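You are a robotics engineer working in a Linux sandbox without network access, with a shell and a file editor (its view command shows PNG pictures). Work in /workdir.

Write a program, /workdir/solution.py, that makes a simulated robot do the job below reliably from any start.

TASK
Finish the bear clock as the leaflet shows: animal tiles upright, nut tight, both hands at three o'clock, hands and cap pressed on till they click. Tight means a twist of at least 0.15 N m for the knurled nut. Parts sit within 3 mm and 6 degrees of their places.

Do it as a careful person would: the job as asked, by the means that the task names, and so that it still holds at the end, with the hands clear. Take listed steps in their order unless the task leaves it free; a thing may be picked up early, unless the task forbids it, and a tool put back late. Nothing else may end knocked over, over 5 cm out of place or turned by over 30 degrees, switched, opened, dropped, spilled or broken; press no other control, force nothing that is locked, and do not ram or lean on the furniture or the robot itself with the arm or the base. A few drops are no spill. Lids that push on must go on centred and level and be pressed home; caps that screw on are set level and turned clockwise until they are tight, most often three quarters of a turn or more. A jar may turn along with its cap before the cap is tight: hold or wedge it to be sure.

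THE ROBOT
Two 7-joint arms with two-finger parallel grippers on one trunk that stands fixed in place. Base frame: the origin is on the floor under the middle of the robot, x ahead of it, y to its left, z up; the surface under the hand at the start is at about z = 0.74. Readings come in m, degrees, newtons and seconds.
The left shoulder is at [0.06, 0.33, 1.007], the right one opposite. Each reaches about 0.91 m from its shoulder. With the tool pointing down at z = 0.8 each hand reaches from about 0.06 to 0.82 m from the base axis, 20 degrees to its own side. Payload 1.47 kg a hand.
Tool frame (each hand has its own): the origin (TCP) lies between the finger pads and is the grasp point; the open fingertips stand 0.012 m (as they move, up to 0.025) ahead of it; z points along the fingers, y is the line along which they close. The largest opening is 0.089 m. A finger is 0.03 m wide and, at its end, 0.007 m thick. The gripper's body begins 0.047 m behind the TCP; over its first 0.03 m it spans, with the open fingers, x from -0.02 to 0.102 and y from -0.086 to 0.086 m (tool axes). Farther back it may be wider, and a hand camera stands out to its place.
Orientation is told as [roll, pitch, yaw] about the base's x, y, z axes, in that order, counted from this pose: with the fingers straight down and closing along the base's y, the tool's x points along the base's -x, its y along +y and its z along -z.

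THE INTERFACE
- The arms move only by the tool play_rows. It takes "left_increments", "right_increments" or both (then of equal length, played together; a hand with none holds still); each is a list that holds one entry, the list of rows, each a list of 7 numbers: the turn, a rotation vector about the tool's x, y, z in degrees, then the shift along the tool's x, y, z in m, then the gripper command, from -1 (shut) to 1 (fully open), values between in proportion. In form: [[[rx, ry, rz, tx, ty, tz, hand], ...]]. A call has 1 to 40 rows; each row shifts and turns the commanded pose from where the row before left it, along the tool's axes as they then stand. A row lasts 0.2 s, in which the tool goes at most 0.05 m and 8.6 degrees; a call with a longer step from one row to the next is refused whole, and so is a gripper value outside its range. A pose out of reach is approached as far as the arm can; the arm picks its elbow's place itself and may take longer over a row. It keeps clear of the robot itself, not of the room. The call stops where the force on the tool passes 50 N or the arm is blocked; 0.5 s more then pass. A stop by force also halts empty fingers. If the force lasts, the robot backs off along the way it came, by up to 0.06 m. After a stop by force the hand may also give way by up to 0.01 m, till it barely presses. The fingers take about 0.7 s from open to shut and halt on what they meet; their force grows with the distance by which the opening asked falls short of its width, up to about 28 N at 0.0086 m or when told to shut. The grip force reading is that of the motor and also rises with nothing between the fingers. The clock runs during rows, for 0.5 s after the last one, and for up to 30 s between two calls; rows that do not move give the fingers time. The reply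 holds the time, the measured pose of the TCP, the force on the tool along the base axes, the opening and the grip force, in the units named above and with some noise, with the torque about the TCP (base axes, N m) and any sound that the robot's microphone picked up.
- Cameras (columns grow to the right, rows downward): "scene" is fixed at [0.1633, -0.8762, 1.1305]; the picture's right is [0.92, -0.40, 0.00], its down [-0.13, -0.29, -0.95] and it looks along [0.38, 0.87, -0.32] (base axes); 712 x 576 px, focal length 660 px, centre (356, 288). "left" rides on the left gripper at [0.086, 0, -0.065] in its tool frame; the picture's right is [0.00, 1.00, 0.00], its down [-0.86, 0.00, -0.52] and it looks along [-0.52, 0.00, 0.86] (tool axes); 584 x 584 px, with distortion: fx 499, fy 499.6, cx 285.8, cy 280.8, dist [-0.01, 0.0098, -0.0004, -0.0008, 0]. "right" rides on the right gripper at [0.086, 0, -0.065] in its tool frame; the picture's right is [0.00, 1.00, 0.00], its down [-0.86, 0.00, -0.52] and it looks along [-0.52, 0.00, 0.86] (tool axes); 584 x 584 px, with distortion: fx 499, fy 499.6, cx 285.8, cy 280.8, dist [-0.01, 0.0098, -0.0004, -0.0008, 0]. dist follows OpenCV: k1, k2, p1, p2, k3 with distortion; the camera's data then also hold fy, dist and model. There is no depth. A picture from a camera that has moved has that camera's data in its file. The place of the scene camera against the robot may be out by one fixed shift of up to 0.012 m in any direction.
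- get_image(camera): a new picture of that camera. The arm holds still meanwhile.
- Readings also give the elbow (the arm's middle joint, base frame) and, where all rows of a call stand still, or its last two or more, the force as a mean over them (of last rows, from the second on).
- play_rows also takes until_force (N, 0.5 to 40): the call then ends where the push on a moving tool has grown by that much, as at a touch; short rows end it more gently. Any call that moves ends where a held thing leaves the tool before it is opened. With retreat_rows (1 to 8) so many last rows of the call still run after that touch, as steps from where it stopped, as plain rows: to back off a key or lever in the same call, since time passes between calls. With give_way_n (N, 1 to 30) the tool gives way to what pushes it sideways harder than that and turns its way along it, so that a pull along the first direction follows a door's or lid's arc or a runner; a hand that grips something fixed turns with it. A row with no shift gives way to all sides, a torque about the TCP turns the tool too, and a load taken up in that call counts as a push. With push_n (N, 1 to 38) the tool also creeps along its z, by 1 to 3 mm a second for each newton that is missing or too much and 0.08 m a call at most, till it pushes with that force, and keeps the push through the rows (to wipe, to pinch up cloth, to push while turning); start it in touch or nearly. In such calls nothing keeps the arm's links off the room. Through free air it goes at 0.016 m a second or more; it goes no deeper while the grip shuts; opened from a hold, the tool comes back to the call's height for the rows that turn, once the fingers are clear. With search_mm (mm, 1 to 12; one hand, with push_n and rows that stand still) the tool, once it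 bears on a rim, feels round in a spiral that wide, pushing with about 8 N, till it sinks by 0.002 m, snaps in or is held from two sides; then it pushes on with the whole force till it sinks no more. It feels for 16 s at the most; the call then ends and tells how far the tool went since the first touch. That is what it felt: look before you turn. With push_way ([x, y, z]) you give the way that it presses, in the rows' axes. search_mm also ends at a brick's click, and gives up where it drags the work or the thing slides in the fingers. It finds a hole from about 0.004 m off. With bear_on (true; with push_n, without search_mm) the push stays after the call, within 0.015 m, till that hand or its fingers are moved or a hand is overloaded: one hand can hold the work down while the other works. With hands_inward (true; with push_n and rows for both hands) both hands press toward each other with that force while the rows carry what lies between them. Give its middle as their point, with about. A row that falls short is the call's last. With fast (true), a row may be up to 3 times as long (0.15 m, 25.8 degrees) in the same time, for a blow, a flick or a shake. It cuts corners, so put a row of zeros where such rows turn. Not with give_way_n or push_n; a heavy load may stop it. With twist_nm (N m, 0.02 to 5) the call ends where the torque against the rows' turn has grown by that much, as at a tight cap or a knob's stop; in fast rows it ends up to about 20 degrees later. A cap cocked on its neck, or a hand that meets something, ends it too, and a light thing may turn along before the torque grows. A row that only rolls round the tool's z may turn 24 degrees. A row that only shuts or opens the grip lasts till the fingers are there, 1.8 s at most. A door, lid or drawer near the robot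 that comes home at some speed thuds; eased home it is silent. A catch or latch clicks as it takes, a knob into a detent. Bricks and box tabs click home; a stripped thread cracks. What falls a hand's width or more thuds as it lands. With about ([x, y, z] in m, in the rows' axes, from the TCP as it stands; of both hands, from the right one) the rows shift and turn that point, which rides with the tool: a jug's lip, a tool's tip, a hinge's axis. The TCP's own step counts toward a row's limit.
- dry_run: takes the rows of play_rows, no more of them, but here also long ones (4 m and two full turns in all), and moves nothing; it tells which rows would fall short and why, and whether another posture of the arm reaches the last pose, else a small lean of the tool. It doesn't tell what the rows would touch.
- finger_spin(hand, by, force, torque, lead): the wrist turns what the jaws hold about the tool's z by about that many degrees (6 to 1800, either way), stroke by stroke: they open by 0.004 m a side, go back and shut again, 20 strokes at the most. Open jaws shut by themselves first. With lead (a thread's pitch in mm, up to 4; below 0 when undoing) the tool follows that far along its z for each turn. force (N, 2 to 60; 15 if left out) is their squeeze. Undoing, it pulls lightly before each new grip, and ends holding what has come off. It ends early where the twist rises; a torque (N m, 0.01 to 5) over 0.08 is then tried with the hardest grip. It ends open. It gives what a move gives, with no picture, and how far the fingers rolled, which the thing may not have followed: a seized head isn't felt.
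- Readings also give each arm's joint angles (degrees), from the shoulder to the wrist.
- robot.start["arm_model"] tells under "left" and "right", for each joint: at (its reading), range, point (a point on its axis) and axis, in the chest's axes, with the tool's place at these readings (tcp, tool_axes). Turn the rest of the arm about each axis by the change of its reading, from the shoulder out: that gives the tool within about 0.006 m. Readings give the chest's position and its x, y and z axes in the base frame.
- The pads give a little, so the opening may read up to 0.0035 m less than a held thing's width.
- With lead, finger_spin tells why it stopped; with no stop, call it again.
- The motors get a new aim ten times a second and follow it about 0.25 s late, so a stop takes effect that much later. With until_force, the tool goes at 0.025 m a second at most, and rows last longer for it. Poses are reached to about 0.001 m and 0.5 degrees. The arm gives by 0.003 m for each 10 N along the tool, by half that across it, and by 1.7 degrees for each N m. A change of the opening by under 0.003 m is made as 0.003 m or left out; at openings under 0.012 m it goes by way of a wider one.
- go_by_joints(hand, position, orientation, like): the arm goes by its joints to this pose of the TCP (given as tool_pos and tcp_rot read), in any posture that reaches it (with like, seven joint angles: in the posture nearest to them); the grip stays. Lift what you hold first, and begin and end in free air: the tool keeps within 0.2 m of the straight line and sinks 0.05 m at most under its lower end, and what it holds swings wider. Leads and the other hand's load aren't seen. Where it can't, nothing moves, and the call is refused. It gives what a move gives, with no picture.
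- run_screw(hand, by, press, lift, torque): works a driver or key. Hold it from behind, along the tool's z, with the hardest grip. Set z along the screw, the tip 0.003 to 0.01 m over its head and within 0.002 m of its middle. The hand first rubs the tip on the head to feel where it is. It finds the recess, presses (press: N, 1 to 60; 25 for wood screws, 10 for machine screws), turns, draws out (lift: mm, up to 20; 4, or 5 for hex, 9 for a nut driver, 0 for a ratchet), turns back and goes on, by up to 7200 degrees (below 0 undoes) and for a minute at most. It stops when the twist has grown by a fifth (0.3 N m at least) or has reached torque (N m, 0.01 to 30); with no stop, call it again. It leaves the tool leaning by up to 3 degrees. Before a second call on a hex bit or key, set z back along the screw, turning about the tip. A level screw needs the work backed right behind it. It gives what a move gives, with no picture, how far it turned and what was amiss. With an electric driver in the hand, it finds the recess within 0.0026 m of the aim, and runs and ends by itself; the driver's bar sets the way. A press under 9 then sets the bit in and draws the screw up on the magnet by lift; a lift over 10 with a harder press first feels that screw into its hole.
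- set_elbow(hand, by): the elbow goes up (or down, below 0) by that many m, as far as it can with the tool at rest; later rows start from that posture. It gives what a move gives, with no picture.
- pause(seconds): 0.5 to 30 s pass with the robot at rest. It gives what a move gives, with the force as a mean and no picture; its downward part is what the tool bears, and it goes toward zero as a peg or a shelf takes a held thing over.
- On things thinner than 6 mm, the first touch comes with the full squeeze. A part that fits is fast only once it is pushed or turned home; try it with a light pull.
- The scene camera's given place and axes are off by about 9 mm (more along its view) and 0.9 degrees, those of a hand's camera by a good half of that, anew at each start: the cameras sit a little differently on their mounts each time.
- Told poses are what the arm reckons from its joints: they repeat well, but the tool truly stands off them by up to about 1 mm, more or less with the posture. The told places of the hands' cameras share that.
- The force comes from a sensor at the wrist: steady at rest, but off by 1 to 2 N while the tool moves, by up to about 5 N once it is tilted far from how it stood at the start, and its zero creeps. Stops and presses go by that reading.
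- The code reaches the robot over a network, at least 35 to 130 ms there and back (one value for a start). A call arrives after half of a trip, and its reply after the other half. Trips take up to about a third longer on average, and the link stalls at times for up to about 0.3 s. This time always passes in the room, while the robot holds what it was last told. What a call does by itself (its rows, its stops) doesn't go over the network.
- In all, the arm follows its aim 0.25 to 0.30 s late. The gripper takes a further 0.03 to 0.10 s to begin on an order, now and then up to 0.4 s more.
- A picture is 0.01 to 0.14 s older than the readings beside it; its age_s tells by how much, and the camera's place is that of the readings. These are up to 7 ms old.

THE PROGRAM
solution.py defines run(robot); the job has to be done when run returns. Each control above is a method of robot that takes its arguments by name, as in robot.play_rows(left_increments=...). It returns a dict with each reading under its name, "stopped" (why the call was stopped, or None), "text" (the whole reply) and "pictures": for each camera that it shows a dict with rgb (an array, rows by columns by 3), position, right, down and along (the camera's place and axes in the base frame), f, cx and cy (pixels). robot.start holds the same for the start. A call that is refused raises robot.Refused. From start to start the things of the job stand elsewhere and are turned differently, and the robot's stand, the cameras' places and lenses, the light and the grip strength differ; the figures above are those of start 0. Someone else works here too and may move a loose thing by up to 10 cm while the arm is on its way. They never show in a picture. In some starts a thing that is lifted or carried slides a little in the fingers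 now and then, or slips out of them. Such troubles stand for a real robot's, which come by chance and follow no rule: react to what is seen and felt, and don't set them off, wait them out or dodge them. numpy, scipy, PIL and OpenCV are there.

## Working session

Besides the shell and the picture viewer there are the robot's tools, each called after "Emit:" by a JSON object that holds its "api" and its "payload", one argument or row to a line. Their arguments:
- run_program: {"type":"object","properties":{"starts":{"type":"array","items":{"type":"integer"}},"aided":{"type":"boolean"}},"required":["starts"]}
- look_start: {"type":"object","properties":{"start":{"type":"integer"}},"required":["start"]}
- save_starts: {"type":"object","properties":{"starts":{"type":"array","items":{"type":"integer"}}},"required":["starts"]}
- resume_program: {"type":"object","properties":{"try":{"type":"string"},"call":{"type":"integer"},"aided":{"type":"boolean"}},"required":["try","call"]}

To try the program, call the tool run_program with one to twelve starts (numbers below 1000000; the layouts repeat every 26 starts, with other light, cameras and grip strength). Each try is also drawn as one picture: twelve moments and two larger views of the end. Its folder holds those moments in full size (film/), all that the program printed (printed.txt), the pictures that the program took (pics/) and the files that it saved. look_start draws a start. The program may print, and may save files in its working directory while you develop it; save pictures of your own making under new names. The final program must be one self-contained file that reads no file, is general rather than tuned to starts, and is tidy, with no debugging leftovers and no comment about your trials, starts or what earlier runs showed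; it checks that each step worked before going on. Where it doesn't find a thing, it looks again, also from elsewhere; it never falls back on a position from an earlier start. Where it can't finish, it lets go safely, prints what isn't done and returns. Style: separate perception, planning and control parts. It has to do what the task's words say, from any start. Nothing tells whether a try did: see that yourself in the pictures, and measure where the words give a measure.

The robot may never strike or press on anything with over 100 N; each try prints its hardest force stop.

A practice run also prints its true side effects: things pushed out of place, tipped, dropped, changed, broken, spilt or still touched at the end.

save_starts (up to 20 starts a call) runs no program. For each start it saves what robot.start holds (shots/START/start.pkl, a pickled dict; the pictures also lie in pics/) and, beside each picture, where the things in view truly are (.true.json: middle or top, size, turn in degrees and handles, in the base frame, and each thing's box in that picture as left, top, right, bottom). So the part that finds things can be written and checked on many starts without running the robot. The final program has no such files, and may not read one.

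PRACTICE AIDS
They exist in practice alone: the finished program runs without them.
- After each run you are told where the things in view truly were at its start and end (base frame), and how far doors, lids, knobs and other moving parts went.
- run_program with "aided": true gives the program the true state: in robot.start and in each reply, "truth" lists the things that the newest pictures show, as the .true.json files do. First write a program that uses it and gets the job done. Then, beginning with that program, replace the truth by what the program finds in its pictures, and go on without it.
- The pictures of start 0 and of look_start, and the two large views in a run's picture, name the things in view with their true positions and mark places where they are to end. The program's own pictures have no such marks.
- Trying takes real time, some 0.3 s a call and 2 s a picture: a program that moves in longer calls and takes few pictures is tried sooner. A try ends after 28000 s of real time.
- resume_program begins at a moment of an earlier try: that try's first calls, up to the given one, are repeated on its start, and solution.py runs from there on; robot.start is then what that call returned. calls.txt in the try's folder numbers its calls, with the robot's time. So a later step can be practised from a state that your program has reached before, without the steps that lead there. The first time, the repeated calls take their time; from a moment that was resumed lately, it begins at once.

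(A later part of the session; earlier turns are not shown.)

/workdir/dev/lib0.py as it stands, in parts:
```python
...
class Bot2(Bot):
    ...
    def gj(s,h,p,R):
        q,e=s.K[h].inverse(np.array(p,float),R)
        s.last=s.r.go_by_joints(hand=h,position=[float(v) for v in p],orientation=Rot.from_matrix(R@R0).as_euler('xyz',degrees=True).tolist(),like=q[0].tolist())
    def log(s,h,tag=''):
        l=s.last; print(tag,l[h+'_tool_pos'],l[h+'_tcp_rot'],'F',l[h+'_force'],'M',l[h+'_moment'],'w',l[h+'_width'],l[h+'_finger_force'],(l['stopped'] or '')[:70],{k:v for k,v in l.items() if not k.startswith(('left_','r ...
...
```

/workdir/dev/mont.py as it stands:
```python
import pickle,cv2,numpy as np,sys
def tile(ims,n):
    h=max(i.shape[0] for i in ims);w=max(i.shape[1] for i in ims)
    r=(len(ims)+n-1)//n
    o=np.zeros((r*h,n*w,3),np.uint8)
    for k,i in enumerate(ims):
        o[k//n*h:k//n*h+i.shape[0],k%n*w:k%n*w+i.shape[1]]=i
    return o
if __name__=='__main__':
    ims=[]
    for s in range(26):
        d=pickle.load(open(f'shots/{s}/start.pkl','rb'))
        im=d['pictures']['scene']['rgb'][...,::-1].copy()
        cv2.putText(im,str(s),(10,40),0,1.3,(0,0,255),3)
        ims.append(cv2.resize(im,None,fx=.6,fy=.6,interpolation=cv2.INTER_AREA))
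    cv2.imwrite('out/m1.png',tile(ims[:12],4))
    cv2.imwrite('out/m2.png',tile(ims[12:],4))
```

```bash
cd /workdir; mkdir -p dev/src; cat > dev/src/00_head.py <<'E'
"""Assemble the bear clock as its leaflet shows.

Order of work: rosette, knurled nut, animal tiles, flower tiles, short hand, long hand, cap.
The file has five sections: geometry, models, perception, planning, and control.
Poses are 4x4 matrices in the base frame, lengths are in metres and angles in degrees.
"""
from collections import namedtuple
from dataclasses import dataclass
from functools import lru_cache

import cv2
import numpy as np
from scipy.ndimage import gaussian_filter1d
from scipy.optimize import least_squares
from scipy.spatial.transform import Rotation

MM = 0.001


class Trouble(Exception):
    """A step did not work; the message says what was seen or felt."""


# ======================================================================================
# Geometry
# ======================================================================================

def frame(position=(0, 0, 0), rotation=np.eye(3)):
    pose = np.eye(4)
    pose[:3, :3] = rotation
    pose[:3, 3] = position
    return pose


def turn(axis, degrees):
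    return Rotation.from_euler(axis, degrees, degrees=True).as_matrix()


def flat_pose(x, y, z, yaw):
    return frame((x, y, z), turn("z", yaw))


def nudge(delta):
    """Pose from a shift and a rotation vector (radians)."""
    return frame(delta[:3], Rotation.from_rotvec(delta[3:]).as_matrix())


def inverse(pose):
    return frame(-pose[:3, :3].T @ pose[:3, 3], pose[:3, :3].T)


def apply(pose, points):
    return np.asarray(points) @ pose[:3, :3].T + pose[:3, 3]


def shifted(pose, x=0.0, y=0.0, z=0.0):
    return frame(pose[:3, 3] + (x, y, z), pose[:3, :3])


def yaw_of(pose):
    return float(np.degrees(np.arctan2(pose[1, 0], pose[0, 0])))


def lean_of(pose):
    return float(np.degrees(np.arccos(np.clip(pose[2, 2], -1, 1))))


def wrap(degrees, period=360.0):
    return (degrees + period / 2) % period - period / 2


def gap_between(a, b):
    """Distance of two poses seen from above."""
    return float(np.linalg.norm(a[:2, 3] - b[:2, 3]))


def angle_between(a, b):
    return float(np.degrees(Rotation.from_matrix(a[:3, :3].T @ b[:3, :3]).magnitude()))


def unit(vectors):
    return vectors / np.maximum(np.linalg.norm(vectors, axis=-1, keepdims=True), 1e-12)


def at_height(xy, z):
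    xy = np.asarray(xy, float)
    return np.concatenate([xy, np.broadcast_to(z, xy.shape[:-1])[..., None]], -1)


def circle(radius, count):
    angles = np.linspace(0, 2 * np.pi, count, endpoint=False)
    return np.stack([np.cos(angles), np.sin(angles)], 1) * np.reshape(radius, (-1, 1))


def grid(xs, ys):
    return np.stack(np.meshgrid(xs, ys, indexing="ij"), -1)


def resample(polygon, count):
    """Evenly spaced points on a closed polygon, and the direction of travel at each."""
    steps = np.roll(polygon, -1, 0) - polygon
    lengths = np.linalg.norm(steps, axis=1)
    ends = np.cumsum(lengths)
    along = (np.arange(count) + 0.5) * ends[-1] / count
    side = np.searchsorted(ends, along)
    share = 1 - (ends[side] - along) / lengths[side]
    return polygon[side] + steps[side] * share[:, None], unit(steps[side])


Box = namedtuple("Box", "pose low high")


def hidden_by(boxes, eye, points):
    """Which points have one of the boxes between them and the eye."""
    hidden = np.zeros(points.shape[:-1], bool)
    for box in boxes:
        local = inverse(box.pose)
        start = apply(local, eye)
        way = apply(local, points) - start
        way[np.abs(way) < 1e-9] = 1e-9
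        first, second = (np.array(box.low) - start) / way, (np.array(box.high) - start) / way
        enter, leave = np.minimum(first, second).max(-1), np.maximum(first, second).min(-1)
        hidden |= (enter < leave) & (enter < 1) & (leave > 0)
    return hidden


E
cat > dev/src/10_models.py <<'E'
# ======================================================================================
# Models: the kit, its surroundings and the gripper
# ======================================================================================

TABLE_Z = 0.740

# The clock's frame lies in the middle of its top face, with x toward 12 o'clock.
CLOCK_HEIGHT = 0.030
CLOCK_RADIUS = 0.134
DIAL_RADIUS = 0.0799
DIAL_HEIGHT = 0.0004
POCKET_RING = 0.105
POCKET_HALF = 0.0153
POCKET_DEPTH = 0.005
SPINDLE_HEIGHT = 0.048
EARS = np.array([[0.108, 0.098], [0.108, -0.098]])
EAR_RADIUS = 0.025
NUMERALS = MM * np.array([                       # centres of the ink of 1 to 12
    (54.81, -31.91), (31.64, -55.28), (-0.10, -64.40), (-32.12, -55.96), (-55.23, -31.67), (-64.16, 0.36),
    (-53.70, 31.97), (-32.06, 55.65), (0.25, 63.96), (31.88, 54.90), (55.00, 32.07), (63.71, -0.35)])

# The leaflet's frame lies under the middle of its lower edge, with x away from the robot.
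LEAFLET_HALF_WIDTH = 0.210
LEAFLET_HEIGHT = 0.265
LEAFLET_SLOPE = 0.56                             # how far it leans back per unit of height

# The free part of the table around the clock, up to the walls and the neighbouring kit.
ROOM_AHEAD, ROOM_BEHIND, ROOM_LEFT, ROOM_RIGHT = 0.39, 0.39, 0.62, 0.57


def pocket_centre(hour):
    angle = np.radians(30 * hour)
    return POCKET_RING * np.array([np.cos(angle), -np.sin(angle)])


@dataclass(frozen=True)
class Kind:
    """A kind of part. Its frame lies in the middle of its foot; x is the picture's up or the hand's tip."""
    name: str
    shape: str
    colour: tuple
    width: float                                 # between the pads
    height: float
    symmetry: float                              # degrees after which it looks the same; 0 if round
    marks: tuple = ()                            # ellipses on a tile: x, y, z, half axes (mm), turn, colour
    hole: float = 0.0                            # radius
    blade: float = 0.0                           # from a hand's hub to its tip

    @property
    def radius(self):
        return self.width * {"tile": 0.65, "rosette": 0.55}.get(self.shape, 0.52)


def both_sides(x, y, z, along, across, angle, colour):
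    return (x, y, z, along, across, angle, colour), (x, -y, z, along, across, -angle, colour)


WHITE, BLACK, RED, ORANGE, CREAM = (225, 222, 220), (48, 44, 52), (215, 45, 65), (215, 140, 45), (205, 195, 175)
FLOWER = (*both_sides(4.2, 4.2, 13.3, 4.5, 3.1, 45, WHITE), *both_sides(-4.2, 4.2, 13.3, 4.5, 3.1, -45, WHITE),
          (0, 0, 13.8, 2.4, 2.4, 0, ORANGE))
HEN_FACE = (*both_sides(8.3, 4.1, 13.3, 3.6, 2.4, 20, RED), (9.2, 0, 13.3, 4.0, 2.3, 0, RED),
            *both_sides(-1.1, 5.4, 13.3, 1.7, 1.4, 0, BLACK), *both_sides(-8.1, 1.2, 13.3, 2.3, 1.3, 0, RED),
            *both_sides(-6.1, 9.9, 13.3, 3.8, 2.4, -20, CREAM), (-3.5, 0, 13.3, 2.3, 2.9, 0, ORANGE))
COW_FACE = (*both_sides(7.1, 10.0, 13.3, 4.4, 2.9, 50, BLACK), *both_sides(9.7, 3.4, 13.3, 2.3, 1.3, 10, CREAM),
            *both_sides(0.5, 4.6, 13.3, 1.4, 1.2, 0, BLACK), (-6.4, 0, 13.3, 3.8, 7.2, 0, (220, 195, 195)),
            *both_sides(-6.0, 2.65, 13.8, 0.7, 0.65, 0, (110, 80, 80)))
PIGLET_FACE = (*both_sides(7.7, 8.9, 13.3, 3.8, 3.3, 0, (228, 215, 222)), (7.7, 0, 13.3, 1.5, 2.8, 0, (220, 125, 150)),
               *both_sides(-0.3, 6.0, 13.3, 1.4, 1.2, 0, BLACK), (-5.3, 0, 13.3, 3.1, 4.3, 0, (205, 115, 140)),
               *both_sides(-5.8, 1.7, 13.8, 1.0, 0.7, 0, (140, 65, 80)))
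PANDA_FACE = (*both_sides(-0.2, 8.4, 13.3, 4.1, 3.1, -60, BLACK), (-3.7, 0, 13.3, 1.4, 1.9, 0, BLACK),
              (7.4, 0, 13.3, 1.5, 1.1, 0, BLACK), *both_sides(6.9, 3.0, 13.3, 1.1, 1.1, 0, BLACK),
              *both_sides(0.0, 7.6, 13.8, 0.8, 0.8, 0, WHITE))


def tile_kind(name, colour, marks):
    return Kind(name, "tile", colour, 0.029, 0.013, 90 if marks is FLOWER else 360, marks)


HEN = tile_kind("hen tile", WHITE, HEN_FACE)
COW = tile_kind("cow tile", WHITE, COW_FACE)
PIGLET = tile_kind("piglet tile", (222, 182, 202), PIGLET_FACE)
PANDA = tile_kind("panda tile", WHITE, PANDA_FACE)
PINK = tile_kind("pink flower tile", (222, 125, 162), FLOWER)
YELLOW = tile_kind("yellow flower tile", (212, 180, 65), FLOWER)
BLUE = tile_kind("blue flower tile", (80, 135, 205), FLOWER)
GREEN = tile_kind("green flower tile", (88, 165, 108), FLOWER)
ROSETTE = Kind("rosette", "rosette", (225, 152, 178), 0.040, 0.009, 45, hole=0.0047)
NUT = Kind("knurled nut", "nut", (135, 100, 30), 0.024, 0.012, 30, hole=0.0044)
SHORT_HAND = Kind("short hand", "hand", (45, 65, 135), 0.016, 0.010, 360, hole=0.00315, blade=0.050)
LONG_HAND = Kind("long hand", "hand", (170, 45, 48), 0.016, 0.010, 360, hole=0.0024, blade=0.074)
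CAP = Kind("cap", "cap", (200, 165, 45), 0.014, 0.012, 0)
TILES = (HEN, COW, PIGLET, PANDA, PINK, YELLOW, BLUE, GREEN)
FITTINGS = (ROSETTE, LONG_HAND, SHORT_HAND, NUT, CAP)

Step = namedtuple("Step", "kind seat")           # the seat is the part's pose in the clock's frame


def in_pocket(kind, hour):
    return Step(kind, flat_pose(*pocket_centre(hour), -POCKET_DEPTH, 0))


def on_spindle(kind, height, yaw=0):
    return Step(kind, flat_pose(0, 0, height, yaw))


LEAFLET_STEPS = (
    on_spindle(ROSETTE, 0.0), on_spindle(NUT, 0.009),
    in_pocket(PANDA, 9), in_pocket(COW, 3), in_pocket(HEN, 12), in_pocket(PIGLET, 6),
    in_pocket(PINK, 1), in_pocket(YELLOW, 2), in_pocket(BLUE, 4), in_pocket(GREEN, 5),
    in_pocket(PINK, 7), in_pocket(YELLOW, 8), in_pocket(BLUE, 10), in_pocket(GREEN, 11),
    on_spindle(SHORT_HAND, 0.022, -90), on_spindle(LONG_HAND, 0.0325), on_spindle(CAP, 0.043))

# Contours are points with tangents that run anticlockwise round the thing, as the eye sees it.
Contour = namedtuple("Contour", "points tangents")


def joined(*contours):
    return Contour(np.concatenate([c.points for c in contours]), np.concatenate([c.tangents for c in contours]))


def selected(contour, keep):
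    return Contour(contour.points[keep], contour.tangents[keep])


def flat_contour(polygon, z, count):
    points, tangents = resample(polygon, count)
    return Contour(at_height(points, z), at_height(tangents, 0))


def prism_contours(polygon, height, count, eye):
    """The outline of an upright prism, and the near rim of its top."""
    top = flat_contour(polygon, height, count)
    facing = np.cross(top.tangents, eye - top.points)[:, 2] < 0
    outline = Contour(np.where(facing[:, None], top.points * (1, 1, 0), top.points), top.tangents)
    return outline, selected(top, facing)


def convex_outline(cloud, count, eye):
    rays = unit(cloud - eye)
    along = unit(rays.mean(0))
    across = unit(np.cross(along, (0.31, 0.83, 0.46)))
    picture = np.stack([rays @ across, rays @ np.cross(across, along)], 1) / (rays @ along)[:, None]
    return Contour(*resample(cloud[cv2.convexHull(picture.astype(np.float32), returnPoints=False)[:, 0]], count))


@lru_cache(None)
def tile_cloud(half=0.0145, corner=0.0045, edge=0.0025, height=0.013):
    around = circle(1, 32) @ turn("z", 360 / 64)[:2, :2]
    rings = []
    for angle in np.radians(np.linspace(0, 90, 6)):
        ring = np.sign(around) * (half - corner) + around * (corner - edge * (1 - np.cos(angle)))
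        rise = edge * (1 - np.sin(angle))
        rings += [at_height(ring, rise), at_height(ring, height - rise)]
    return np.concatenate(rings)


CAP_PROFILE = ((7.0, 0.0), (7.0, 9.0), (5.5, 10.5), (3.0, 11.6), (0.5, 12.0))
CAP_CLOUD = MM * np.concatenate([at_height(circle(r, 36), z) for r, z in CAP_PROFILE])


def footprint(kind):
    """Outline of the rosette, the nut or a hand's hub, seen from above."""
    angles = np.linspace(0, 2 * np.pi, 192, endpoint=False)
    if kind is ROSETTE:
        return circle(0.0192 + 0.0025 * np.cos(4 * angles) ** 4, 192)
    if kind is NUT:
        return circle(0.0112 + 0.0015 * np.cos(6 * angles) ** 4, 192)
    return circle(kind.width / 2, 192)


def blade_outline(kind):
    shoulder = kind.blade - 0.0135
    return np.array([(0.0075, -0.0036), (shoulder, -0.0057), (kind.blade, 0), (shoulder, 0.0057), (0.0075, 0.0036)])


def mark_outline(mark):
    x, y, _, along, across, angle, _ = mark
    return MM * ((circle(1, 24) * (along, across)) @ turn("z", angle)[:2, :2].T + (x, y))


def covered_by_mark(points, mark):
    x, y, _, along, across, angle, _ = mark
    local = (points[:, :2] / MM - (x, y)) @ turn("z", angle)[:2, :2]
    return np.hypot(local[:, 0] / (along + 0.5), local[:, 1] / (across + 0.5)) < 1


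@lru_cache(None)
def face_contour(marks):
    """The free edges of the larger marks on a tile."""
    marks = [mark for mark in marks if min(mark[3:5]) > 1.0]
    contours = []
    for mark in marks:
        contour = flat_contour(mark_outline(mark), mark[2] * MM, int(4 + 2 * (mark[3] + mark[4])))
        for other in marks:
            if other is not mark:
                contour = selected(contour, ~covered_by_mark(contour.points, other))
        contours.append(contour)
    return joined(*contours)


def behind_hub(kind, eye, points):
    hidden = np.zeros(len(points), bool)
    for z in np.linspace(0.002, kind.height, 5):
        crossing = points + (eye - points) * ((z - points[:, 2]) / (eye[2] - points[:, 2]))[:, None]
        hidden |= np.linalg.norm(crossing[:, :2], axis=1) < kind.width / 2 + MM
    return hidden


def part_contours(kind, eye):
    """A part's outline and the edges inside it, for an eye given in the part's frame."""
    if kind.shape == "tile":
        return convex_outline(tile_cloud(), 72, eye), face_contour(kind.marks)
    if kind.shape == "cap":
        outline = convex_outline(CAP_CLOUD, 60, eye)
        return outline, selected(outline, slice(0))
    outline, rim = prism_contours(footprint(kind), kind.height, 48 if kind.blade else 96, eye)
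    hole = flat_contour(circle(kind.hole, 32), kind.height, 24)
    if kind.blade:
        blade, _ = prism_contours(blade_outline(kind), 0.002, 70, eye)
        root = (outline.points[:, 0] > 0) & (np.abs(outline.points[:, 1]) < 0.005) & (outline.points[:, 2] < MM)
        outline = joined(selected(outline, ~root), selected(blade, ~behind_hub(kind, eye, blade.points)))
    return outline, joined(rim, hole)


def part_boxes(kind, pose, margin=0.0015):
    half = (kind.width / 2 if kind.shape == "tile" else kind.radius) + margin
    boxes = [Box(pose, (-half, -half, 0), (half, half, kind.height + margin))]
    if kind.blade:
        boxes.append(Box(pose, (0, -0.006 - margin, 0), (kind.blade + margin, 0.006 + margin, 0.002 + margin)))
    return boxes


FULL_OPENING = 0.089
PAD_HALF_WIDTH = 0.015


def fingertip_reach(opening):
    """How far the fingertips stand ahead of the TCP."""
    return float(np.interp(opening, (0, 0.018, 0.029, 0.036, 0.0446, 0.067, 0.089),
                           (0.0245, 0.025, 0.0248, 0.0244, 0.0236, 0.0193, 0.0122)))


def finger_boxes(tool, opening, margin=0.0012):
    tip, inner = fingertip_reach(opening), opening / 2 - margin
    boxes = []
    for half, thick, front, back in ((0.015, 0.007, 0, 0.042), (0.010, 0.014, 0.008, 0.045), (0.014, 0.045, 0.040, 0.08)):
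        for near, far in ((inner, inner + thick + 2 * margin), (-inner - thick - 2 * margin, -inner)):
            boxes.append(Box(tool, (-half - margin, near, tip - back), (half + margin, far, tip - front + margin)))
    return boxes


E
cat > dev/src/20_perception.py <<'E'
# ======================================================================================
# Perception
# ======================================================================================

Sighting = namedtuple("Sighting", "kind pose quality")
Matches = namedtuple("Matches", "points normals pixels weights")


class View:
    """One picture of a hand camera, with the camera's pose and what blocks its sight."""

    def __init__(self, picture, mount, tool, opening):
        self.rgb = np.asarray(picture["rgb"], np.float32)
        self.told = camera_pose(picture)
        self.pose = self.told @ mount
        self.eye = self.pose[:3, 3]
        self.tool = tool
        self.fingers = finger_boxes(tool, opening)
        self.focal = np.array([picture["f"], picture.get("fy", picture["f"])], float)
        self.centre = np.array([picture["cx"], picture["cy"]], float)
        self.distortion = np.array(picture.get("dist", np.zeros(5)), float)

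    def project(self, points):
        local = (points - self.eye) @ self.pose[:3, :3]
        depth = np.maximum(local[..., 2], 1e-3)
        x, y = np.clip(local[..., 0] / depth, -2, 2), np.clip(local[..., 1] / depth, -2, 2)
        k1, k2, p1, p2, k3 = self.distortion
        r2 = np.minimum(x * x + y * y, 1.5)
        radial = 1 + r2 * (k1 + r2 * (k2 + r2 * k3))
        return self.centre + self.focal * np.stack([x * radial + 2 * p1 * x * y + p2 * (r2 + 2 * x * x),
                                                    y * radial + 2 * p2 * x * y + p1 * (r2 + 2 * y * y)], -1)

    def sees(self, points, blockers=(), border=4):
        pixels = self.project(points)
        inside = ((pixels > border) & (pixels < np.array(self.rgb.shape[1::-1]) - 1 - border)).all(-1)
        return inside & ~hidden_by([*self.fingers, *blockers], self.eye, points)

    def colours_at(self, points):
        return sample(self.rgb, self.project(points))

    def pixels_per_metre(self, point):
        return self.focal[0] / max((point - self.eye) @ self.pose[:3, 2], 0.02)

    def trace(self, contour, pose):
        """Pixels of a contour and its outward normals in the picture."""
        pixels = self.project(apply(pose, contour.points))
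        along = unit(self.project(apply(pose, contour.points + 1e-4 * contour.tangents)) - pixels)
        return pixels, np.stack([-along[:, 1], along[:, 0]], 1)


def camera_pose(picture):
    axes = np.array([picture["right"], picture["down"], picture["along"]], float).T
    return frame(picture["position"], Rotation.from_matrix(axes).as_matrix())


def sample(image, pixels):
    """Interpolated values of an image at an array of pixels."""
    shape = pixels.shape[:-1]
    flat = pixels.reshape(-1, 2).astype(np.float32)
    count = len(flat)
    flat = np.concatenate([flat, np.zeros((-count % 512 + 512, 2), np.float32)]).reshape(-1, 512, 2)
    values = cv2.remap(image, flat, None, cv2.INTER_LINEAR, borderMode=cv2.BORDER_REPLICATE)
    return values.reshape(-1, *image.shape[2:])[:count].reshape(*shape, *image.shape[2:])


def log_colour(rgb):
    return np.log(np.asarray(rgb, np.float32) + 8)


def chroma(logs):
    return np.stack([logs[..., 0] - logs[..., 1], logs[..., 2] - logs[..., 1]], -1)


# ---- Fitting a model's edges to a picture ---------------------------------------------

def match_edges(view, contour, pose, reach, blockers=()):
    """For each visible contour point, the clearest edge within `reach` pixels along its normal."""
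    contour = selected(contour, view.sees(apply(pose, contour.points), blockers))
    pixels, normals = view.trace(contour, pose)
    steps = np.arange(-2 * (int(reach) + 3), 2 * (int(reach) + 3) + 1) / 2
    line = pixels[:, None] + normals[:, None] * steps[:, None]
    aside = (normals[:, ::-1] * (1, -1))[:, None]
    profile = sum(sample(view.rgb, line + k * aside) for k in (-1, 0, 1)) / 3
    slope = np.linalg.norm(gaussian_filter1d(profile, 1.6, axis=1, order=1), axis=2)
    contrast = slope / (gaussian_filter1d(profile.mean(2), 4, axis=1) + 25)
    peaks = np.zeros_like(slope)
    peaks[:, 1:-1] = (slope[:, 1:-1] >= slope[:, :-2]) & (slope[:, 1:-1] > slope[:, 2:])
    merit = peaks * np.sqrt(contrast) * np.exp(-0.5 * (steps / reach) ** 2) * (np.abs(steps) <= reach + 0.5)
    best = np.clip(merit.argmax(1), 1, len(steps) - 2)
    rows = np.arange(len(best))
    before, top, after = slope[rows, best - 1], slope[rows, best], slope[rows, best + 1]
    offset = steps[best] + 0.25 * (before - after) / np.minimum(before - 2 * top + after, -1e-6)
    weights = np.clip((contrast[rows, best] - 0.008) / 0.025, 0, 1) * (merit[rows, best] > 0)
    return Matches(contour.points, normals, pixels + normals * np.clip(offset, -reach - 1, reach + 1)[:, None], weights)


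def align(view, guess, match, spread, reaches):
    """The pose near `guess` that best explains the matches, and the share of them that agree with it.

    `spread` tells how far the guess may be off: three shifts (mm) and three turns (degrees) in its own axes.
    """
    spread = np.concatenate([MM * np.array(spread[:3]), np.radians(spread[3:])])
    delta = np.zeros(6)
    for reach in reaches:
        found = match(guess @ nudge(delta), reach)
        if len(found.points) < 12:
            return guess, 0.0

        def misfit(d):
            return ((view.project(apply(guess @ nudge(d), found.points)) - found.pixels) * found.normals).sum(1)

        error = misfit(delta)
        slopes = np.stack([(misfit(delta + 1e-5 * axis) - error) / 1e-5 for axis in np.eye(6)], 1)
        for _ in range(5):
            weighted = slopes.T * (found.weights / (1 + (error / (0.5 * reach)) ** 2) ** 2)
            step = -np.linalg.solve(weighted @ slopes + np.diag(spread ** -2), weighted @ error + delta / spread ** 2)
            delta = delta + step
            error = error + slopes @ step
    return guess @ nudge(delta), float(np.mean(np.minimum(found.weights, 1) * (np.abs(error) < 1.0)))


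# ---- The clock ------------------------------------------------------------------------

def spot_clock(view):
    """Rough pose of the clock from its wooden ring, pale dial and ears, or None."""
    cell = 0.002
    xy = grid(np.arange(0.25, 1.05, cell), np.arange(-0.45, 0.45, cell))
    points = at_height(xy, TABLE_Z + CLOCK_HEIGHT)
    tint = chroma(log_colour(view.colours_at(points)))
    seen = view.sees(points)
    tint -= np.median(tint[seen & (np.linalg.norm(tint, axis=-1) < 0.25)], 0)
    wood = (((tint[..., 0] > 0.12) & (tint[..., 1] < -0.10)) * 2.0 - 1) * seen
    radius = np.linalg.norm(grid(*[np.arange(-75, 76) * cell] * 2), axis=-1)
    pattern = np.select([radius < DIAL_RADIUS, radius < CLOCK_RADIUS, radius < 0.15], [-1.0, 1.0, -1.0])
    score = cv2.filter2D(wood, -1, pattern / np.abs(pattern).sum(), borderType=cv2.BORDER_CONSTANT)
    if score.max() < 0.5:
        return None
    centre = points[np.unravel_index(score.argmax(), score.shape)]
    poses = [flat_pose(*centre, yaw) for yaw in np.arange(-180.0, 180.0)]
    ear_rims = at_height((EARS[:, None] + circle(0.018, 12)).reshape(-1, 2), 0)
    ears = [sample(wood.T.astype(np.float32), (apply(pose, ear_rims)[:, :2] - xy[0, 0]) / cell).mean() for pose in poses]
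    ink = at_height((NUMERALS[:, None] + circle(0.0025, 8)).reshape(-1, 2), 0)
    darkness = np.array([-log_colour(view.colours_at(apply(pose, ink))).mean() for pose in poses])
    return poses[int(np.argmax(gaussian_filter1d(np.array(ears), 4, mode="wrap") + 3 * darkness))]


def match_numerals(view, pose, blockers):
    """The centre of the ink of each numeral that is wholly in sight."""
    patch = grid(*[np.arange(-0.0125, 0.0126, 0.0003)] * 2).reshape(-1, 2)
    patch = patch[np.linalg.norm(patch, axis=1) < 0.0125]
    rim = np.linalg.norm(patch, axis=1) > 0.0115
    basis = at_height(patch, 1.0)
    points, pixels = [], []
    for centre in at_height(NUMERALS, DIAL_HEIGHT):
        area = apply(pose, centre + at_height(patch, 0))
        if not view.sees(area[rim][::8], blockers, border=1).all():
            continue
        grey = view.colours_at(area).mean(1)
        paper = grey > 0.85 * np.percentile(grey, 70)
        grey = grey / (basis @ np.linalg.lstsq(basis[paper], grey[paper], rcond=None)[0])
        ink = np.clip(0.85 - grey, 0, None)
        if grey[rim].min() > 0.75 and ink.mean() > 0.01:
            points += [centre] * 2
            pixels += [view.project(ink @ area / ink.sum())] * 2
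    count = len(points)
    return Matches(np.reshape(points, (-1, 3)), np.tile(np.eye(2), (count // 2, 1)), np.reshape(pixels, (-1, 2)),
                   np.full(count, 12.0))


def clock_contour():
    square = np.array([(1, -1), (1, 1), (-1, 1), (-1, -1)]) * POCKET_HALF
    pockets = [flat_contour(pocket_centre(hour) + square, 0, 24) for hour in range(12)]
    return joined(flat_contour(circle(DIAL_RADIUS, 360), DIAL_HEIGHT, 120), *pockets)


CLOCK_CONTOUR = clock_contour()


def fit_clock(view, guess, blockers, rough=False):
    """The clock's exact pose in this view, or None. `rough` allows for a poor guess and camera pose."""
    scale = view.pixels_per_metre(guess[:3, 3]) * MM

    def match(pose, reach):
        edges = match_edges(view, CLOCK_CONTOUR, pose, reach, blockers)
        return Matches(*map(np.concatenate, zip(edges, match_numerals(view, pose, blockers))))

    if rough:
        guess, _ = align(view, guess, lambda pose, reach: match_edges(
            view, selected(CLOCK_CONTOUR, slice(120)), pose, reach, blockers),
            (8, 8, 4, 0.3, 0.3, 1), (10 * scale, 5 * scale))
        pose, quality = align(view, guess, match, (4, 4, 5, 1, 1, 2), (4 * scale, 2 * scale, 3, 2, 1.5))
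    else:
        pose, quality = align(view, guess, match, (1.5, 1.5, 0.7, 0.1, 0.1, 0.3), (2 * scale, 3, 1.5))
    return pose if quality > 0.45 else None


def calibrate(shots):
    """How the camera sits on its mount, and the clock's pose, from (told camera pose, clock in the camera) pairs."""
    probe = at_height(circle(0.1, 4), 0)

    def unpack(x):
        return nudge(x[:6]), flat_pose(x[6], x[7], x[8], np.degrees(x[9]))

    def misfit(x):
        mount, clock = unpack(x)
        errors = [apply(told @ mount @ seen, probe) - apply(clock, probe) for told, seen in shots]
        priors = [x[:3] / 0.005, x[3:6] / 0.01, [(x[8] - TABLE_Z - CLOCK_HEIGHT) / 0.0003]]
        return np.concatenate([np.ravel(errors) / 0.0004, *priors])

    first = shots[0][0] @ shots[0][1]
    result = least_squares(misfit, np.r_[np.zeros(6), first[:3, 3], np.radians(yaw_of(first))], x_scale=1e-3)
    return (*unpack(result.x), float(np.abs(result.fun[:-7]).max() * 0.0004))


# ---- The leaflet ----------------------------------------------------------------------

def find_leaflet(views, clock):
    """The leaflet's pose from the step in brightness at its lower edge and its sides, or None."""
    blockers = [Box(clock, (-0.135, -0.135, -CLOCK_HEIGHT), (0.135, 0.135, 0.002))]

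    def on_sheet(y, z):
        return np.stack(np.broadcast_arrays(LEAFLET_SLOPE * (z - 0.005), y, z), -1)

    def best_of(poses, inside, outside):
        inner, outer = (np.array([apply(pose, points) for pose in poses]) for points in (inside, outside))
        total, count = np.zeros(len(poses)), np.zeros(len(poses))
        for view in views:
            seen = view.sees(inner, blockers) & view.sees(outer, blockers)
            step = (log_colour(view.colours_at(inner)) - log_colour(view.colours_at(outer))).mean(-1)
            total += (np.clip(step, -0.3, 0.3) * seen).sum(1)
            count += seen.sum(1)
        score = total / (count + 10)
        return poses[int(score.argmax())] if score.max() > 0.12 else None

    x0, y0 = clock[:2, 3]
    across = np.linspace(-0.19, 0.19, 30)
    poses = [flat_pose(x0 + ahead, y0, TABLE_Z, yaw)
             for ahead in np.arange(0.13, 0.28, 0.002) for yaw in np.arange(-15, 15.1, 0.75)]
    edge = best_of(poses, on_sheet(across, 0.008), on_sheet(across, 0.0) - (0.004, 0, 0))
    if edge is None:
        return None
    side, z = np.repeat([1, -1], 12), np.tile(np.linspace(0.015, 0.12, 12), 2)
    poses = [edge @ frame((0, y, 0)) for y in np.arange(-0.16, 0.16, 0.002)]
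    return best_of(poses, on_sheet(side * (LEAFLET_HALF_WIDTH - 0.004), z), on_sheet(side * (LEAFLET_HALF_WIDTH + 0.005), z))


# ---- The parts ------------------------------------------------------------------------

TABLE_TINT = np.array([-0.04, 0.08], np.float32)
FACE_CELL = 0.00075
FACE_GRID = grid(*[np.arange(-18, 19) * FACE_CELL] * 2)
FACE_MASK = np.linalg.norm(FACE_GRID, axis=-1) < 0.0132


def likeness(tint, kind):
    """From 0 to 1, how well tints (taken against the table's) agree with a kind's colour."""
    own = chroma(log_colour(kind.colour)) - TABLE_TINT
    along = tint @ own / (own @ own)
    aside = np.abs(tint @ (own[::-1] * (1, -1))) / (own @ own)
    return np.clip((along - 0.2 - 1.5 * aside) / 0.25, 0, 1).astype(np.float32)


def normalised(patches):
    """Face patches as unit vectors, without their mean colour and the slope of the light."""
    basis = np.linalg.qr(at_height(FACE_GRID[FACE_MASK], 1.0))[0].astype(np.float32)
    patches = patches - (patches @ basis) @ basis.T
    return unit(patches.reshape(len(patches), -1))


@lru_cache(None)
def face_patterns():
    """Every tile's face at every tenth degree: the labels (kind, yaw) and the normalised patches."""
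    labels, patches = [], []
    for kind in TILES:
        canvas = np.full((300, 300, 3), kind.colour, np.float32)
        for mark in kind.marks:
            cv2.fillPoly(canvas, [np.round(mark_outline(mark) * 1e4 + 150).astype(np.int32)], mark[-1])
        canvas = cv2.GaussianBlur(canvas, None, 7)
        for yaw in range(0, int(kind.symmetry), 10):
            labels.append((kind, yaw))
            patches.append(log_colour(sample(canvas, FACE_GRID[FACE_MASK] @ turn("z", yaw)[:2, :2] * 1e4 + 150)).T)
    return labels, normalised(np.array(patches))


def read_face(view, place, reach=8):
    """The tile whose face best matches the picture near a place (the pose of a foot)."""
    size = FACE_GRID.shape[0]
    xy = grid(*[np.arange(-(size // 2) - reach, size // 2 + reach + 1) * FACE_CELL] * 2)
    blur = max(0.3, 0.5 * FACE_CELL * view.pixels_per_metre(place[:3, 3]))
    pixels = view.project(apply(place, at_height(xy, 0.0133)))
    logs = log_colour(sample(cv2.GaussianBlur(view.rgb, None, blur), pixels))
    windows = np.lib.stride_tricks.sliding_window_view(logs, (size, size), axis=(0, 1))[..., FACE_MASK]
    labels, patterns = face_patterns()
    scores = normalised(windows.reshape(-1, *windows.shape[2:])) @ patterns.T
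    spot, label = np.unravel_index(scores.argmax(), scores.shape)
    x, y = (np.array(divmod(spot, 2 * reach + 1)) - reach) * FACE_CELL
    kind, yaw = labels[label]
    return Sighting(kind, place @ flat_pose(x, y, 0, yaw), float(scores.max()))


def search_outline(view, mask, kind, place, reach):
    """The pose near a place at which a part's outline best encloses its colour in `mask`."""
    best = Sighting(kind, place, -1.0)
    shifts = at_height(grid(*[np.arange(-reach, reach + 1e-6, 0.0012)] * 2).reshape(-1, 2), 0)
    moved = view.project(apply(place, shifts)) - view.project(place[:3, 3])
    band = 0.0016 * view.pixels_per_metre(place[:3, 3])
    for yaw in np.arange(0, max(kind.symmetry, 1), 4):
        pose = place @ flat_pose(0, 0, 0, yaw) @ frame((-0.4 * kind.blade, 0, 0))
        outline, _ = part_contours(kind, apply(inverse(pose), view.eye))
        pixels, normals = view.trace(outline, pose)
        pixels = pixels + moved[:, None]
        scores = (sample(mask, pixels - band * normals) - sample(mask, pixels + band * normals)).mean(1)
        if scores.max() > best.quality:
            best = Sighting(kind, shifted(pose, *(place[:3, :3] @ shifts[scores.argmax()])), float(scores.max()))
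    return best


def fit_part(view, kind, guess, spread, blockers=(), reach=0.0015):
    """A part's exact pose near a guess, with the share of its edges that were found."""
    def match(pose, pixels):
        return match_edges(view, joined(*part_contours(kind, apply(inverse(pose), view.eye))), pose, pixels, blockers)

    first = max(2.5, reach * view.pixels_per_metre(guess[:3, 3]))
    return Sighting(kind, *align(view, guess, match, spread, np.geomspace(first, 1.5, 4)))


RESTING = (3, 3, 0.2, 0.1, 0.1, 8)               # spread of a part that lies on a known surface


def peaks_of(image, size, least):
    smooth = cv2.GaussianBlur(cv2.blur(image, (size, size)), None, 2)
    spots = np.argwhere((smooth >= cv2.dilate(smooth, np.ones((size, size)))) & (smooth > least))
    kept = []
    for spot in spots:
        if all(np.linalg.norm(spot - other) > size for other in kept):
            kept.append(spot)
    return [tuple(spot) for spot in kept]


def find_parts(view, xs, ys, free):
    """All parts that lie on the table within the ranges xs, ys. `free` tells which points show bare table."""
    cell = 0.0015
    points = at_height(grid(np.arange(*xs, cell), np.arange(*ys, cell)), TABLE_Z + 0.009)
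    seen = view.sees(points) & free(points)
    if seen.sum() < 400:
        return []
    logs = log_colour(cv2.GaussianBlur(view.rgb, None, 0.7))
    top = sample(logs, view.project(points))
    table = np.median(top[seen], 0)
    top = np.where(seen[..., None], top, table)
    light = cv2.medianBlur(np.clip(40 * top.mean(-1), 0, 255).astype(np.uint8), 41) / 40
    tint = chroma(top - table)
    striking = np.maximum(np.clip((np.linalg.norm(tint, axis=-1) - 0.15) / 0.1, 0, 1),
                          np.clip((top.mean(-1) - light - 0.12) / 0.15, 0, 1)).astype(np.float32)
    found = []

    def accept(sighting):
        sighting = fit_part(view, sighting.kind, sighting.pose, RESTING)
        outline = apply(sighting.pose, part_contours(sighting.kind, apply(inverse(sighting.pose), view.eye))[0].points)
        if sighting.quality > 0.4 and view.sees(outline).mean() > 0.85:
            found.append(sighting)

    def unclaimed(point):
        return not any(hidden_by(part_boxes(s.kind, s.pose), view.eye, point[None])[0] for s in found)

    for spot in peaks_of(striking, 15, 0.45):
        face = read_face(view, frame(toward_eye(view, points[spot], TABLE_Z + 0.011) * (1, 1, 0) + (0, 0, TABLE_Z)))
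        if face.quality > 0.6 and unclaimed(points[spot]):
            accept(face)
    for kind in FITTINGS:
        mask = likeness(chroma(logs - table), kind)
        size = int((0.6 * kind.blade or kind.width) / cell) | 1
        for spot in peaks_of(likeness(tint, kind), size, 0.1 if kind.blade else 0.4):
            if unclaimed(points[spot]):
                middle = toward_eye(view, points[spot], TABLE_Z + (0.003 if kind.blade else kind.height / 2))
                place = frame((*middle[:2], TABLE_Z))
                outline = search_outline(view, mask, kind, place, 0.004 + 0.25 * kind.blade)
                if outline.quality > 0.55:
                    accept(outline)
    return found


def toward_eye(view, point, z):
    """The point at height z on the line of sight through a point."""
    return point + (view.eye - point) * (z - point[2]) / (view.eye[2] - point[2])


E
cat > dev/common.py <<'E'
import sys,glob,json,pickle,time,os
sys.path.insert(0,'/workdir/dev')
import numpy as np,cv2
from mont import tile
np.set_printoptions(precision=2,suppress=True,linewidth=200)
def source(upto='99'):
    return ''.join(open(f).read() for f in sorted(glob.glob('/workdir/dev/src/*.py')) if os.path.basename(f)[:2]<=upto)
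def load(upto='99'):
    import types
    m=types.ModuleType('sol'); sys.modules['sol']=m; open('/tmp/sol_dev.py','w').write(source(upto)); exec(compile(source(upto),'/tmp/sol_dev.py','exec'),m.__dict__); return m
def tool_of(S,read,h):
    return S.frame(read[h+'_tool_pos'],S.Rotation.from_euler('xyz',read[h+'_tcp_rot'],degrees=True).as_matrix()@np.diag([-1.,1,-1]))
def draw(S,im,view,kind,pose,col=(0,255,0),sc=1):
    c=S.joined(*S.part_contours(kind,S.apply(S.inverse(pose),view.eye)))
    for u in view.project(S.apply(pose,c.points)):
        cv2.circle(im,tuple(np.round(((u+.5)*sc-.5)*16).astype(int)),8,col,-1,cv2.LINE_AA,4)
E
cat > dev/t10.py <<'E'
from common import *
S=load('20')
P=pickle.load(open('runs/005_start0/cal0.pkl','rb'))[:18]
P=[p for i,p in enumerate(P) if i not in(4,13)]
mounts={}
for h in('left','right'):
    shots=[];clock=None
    for p in P:
        if p['hand']!=h: continue
        v=S.View(p,np.eye(4),tool_of(S,p['read'],h),.089); t=time.time()
        g=S.spot_clock(v); t1=time.time()-t
        if clock is None: clock=g
        f=S.fit_clock(v,g if g is not None else clock,[],rough=True)
        print(h,None if g is None else (g[:2,3]*1e3,round(S.yaw_of(g))),None if f is None else f[:3,3]*1e3,round(t1,2),round(time.time()-t,2))
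        if f is not None: shots.append((v.told,S.inverse(v.pose)@f))
    for sub in (shots,[shots[i] for i in(0,3,4,5)]):
        m,c,e=S.calibrate(sub); print(m[:3,3]*1e3,S.Rotation.from_matrix(m[:3,:3]).as_rotvec(degrees=True),c[:3,3]*1e3,S.yaw_of(c),e*1e3)
    mounts[h]=S.calibrate(shots)[0]
pickle.dump(mounts,open('out/mounts0.pkl','wb'))
E
python3 dev/t10.py
```

```text
left (array([632.,   6.]), 2) [633.85   5.59 764.42] 0.24 0.33
left (array([632.,   6.]), 89) [634.39   6.67 764.47] 0.21 0.3
left (array([632.,   8.]), 88) [632.4    6.53 764.56] 0.22 0.3
left (array([632.,  10.]), 90) [631.76   6.97 764.29] 0.22 0.3
left (array([630.,   6.]), 0) [631.59   6.48 764.61] 0.21 0.29
left (array([634.,   4.]), -2) [635.42   7.   764.64] 0.21 0.29
left (array([622.,   4.]), -2) [636.29   6.76 764.93] 0.21 0.29
left None [636.52   6.97 765.3 ] 0.14 0.22
[24.91  6.1  -2.65] [-0.78 -4.37 13.94] [633.6    6.82 770.2 ] 17.284541535817297 71.7662128720986
[10.21 -1.47 -4.16] [-0.88 -1.73 -0.36] [633.74   8.44 770.05] 17.965403639544274 94.33019122736377
right (array([640.,   8.]), 2) [640.19   7.38 767.43] 0.21 0.29
right (array([638.,   6.]), -87) [639.89   6.53 767.35] 0.21 0.29
right (array([638.,  10.]), -2) [639.31  11.77 767.68] 0.21 0.29
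right (array([638.,  12.]), -2) [638.36  13.55 767.55] 0.21 0.29
right (array([638.,  10.]), -2) [639.21  11.32 766.79] 0.21 0.29
right (array([638.,   4.]), 88) [637.78   4.11 767.8 ] 0.21 0.29
right (array([640.,   8.]), -3) [640.44   6.72 769.57] 0.21 0.29
right (array([640.,   8.]), -148) [640.34   6.58 769.6 ] 0.21 0.29
[ 6.83 -4.72 -4.1 ] [ 0.07 -0.21  6.11] [633.64   9.2  768.43] -12.009271245005145 188.68401327743962
[ 8.5  -1.11 -5.93] [ 0.71 -1.54 -0.99] [633.18   8.88 769.98] 18.830033701399948 95.73367257346088
```

```bash
cd /workdir; ls; ls dev dev/src out runs; wc -l dev/src/*.py dev/*.py
```

```text
dev
out
pics
runs
shots
solution.py
start0
dev:
cam.py
common.py
e1.py
e2.py
e3.py
e4.py
e5.py
e6.py
kin0.py
lib0.py
m.py
model0.py
mont.py
show.py
src
stats.py
t1.py
t10.py
t2.py
t2b.py
t3.py
t4.py
t5.py
t6.py
t7.py
t8.py
t9.py

dev/src:
00_head.py
10_models.py
20_perception.py

out:
a.png
b.png
cal0.pkl
m1.png
m2.png
mounts0.pkl

runs:
003_start8
004_start0
005_start0
006_start0
007_start0
008_start0
009_start0
  126 dev/src/00_head.py
  251 dev/src/10_models.py
  387 dev/src/20_perception.py
   26 dev/cam.py
   16 dev/common.py
   17 dev/e1.py
   30 dev/e2.py
   29 dev/e3.py
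   24 dev/e4.py
   18 dev/e5.py
   25 dev/e6.py
   29 dev/kin0.py
   46 dev/lib0.py
   13 dev/m.py
    1 dev/model0.py
   17 dev/mont.py
    8 dev/show.py
   16 dev/stats.py
   10 dev/t1.py
   19 dev/t10.py
   66 dev/t2.py
   66 dev/t2b.py
   16 dev/t3.py
   10 dev/t4.py
    8 dev/t5.py
   16 dev/t6.py
   16 dev/t7.py
   16 dev/t8.py
   37 dev/t9.py
 1359 total
```

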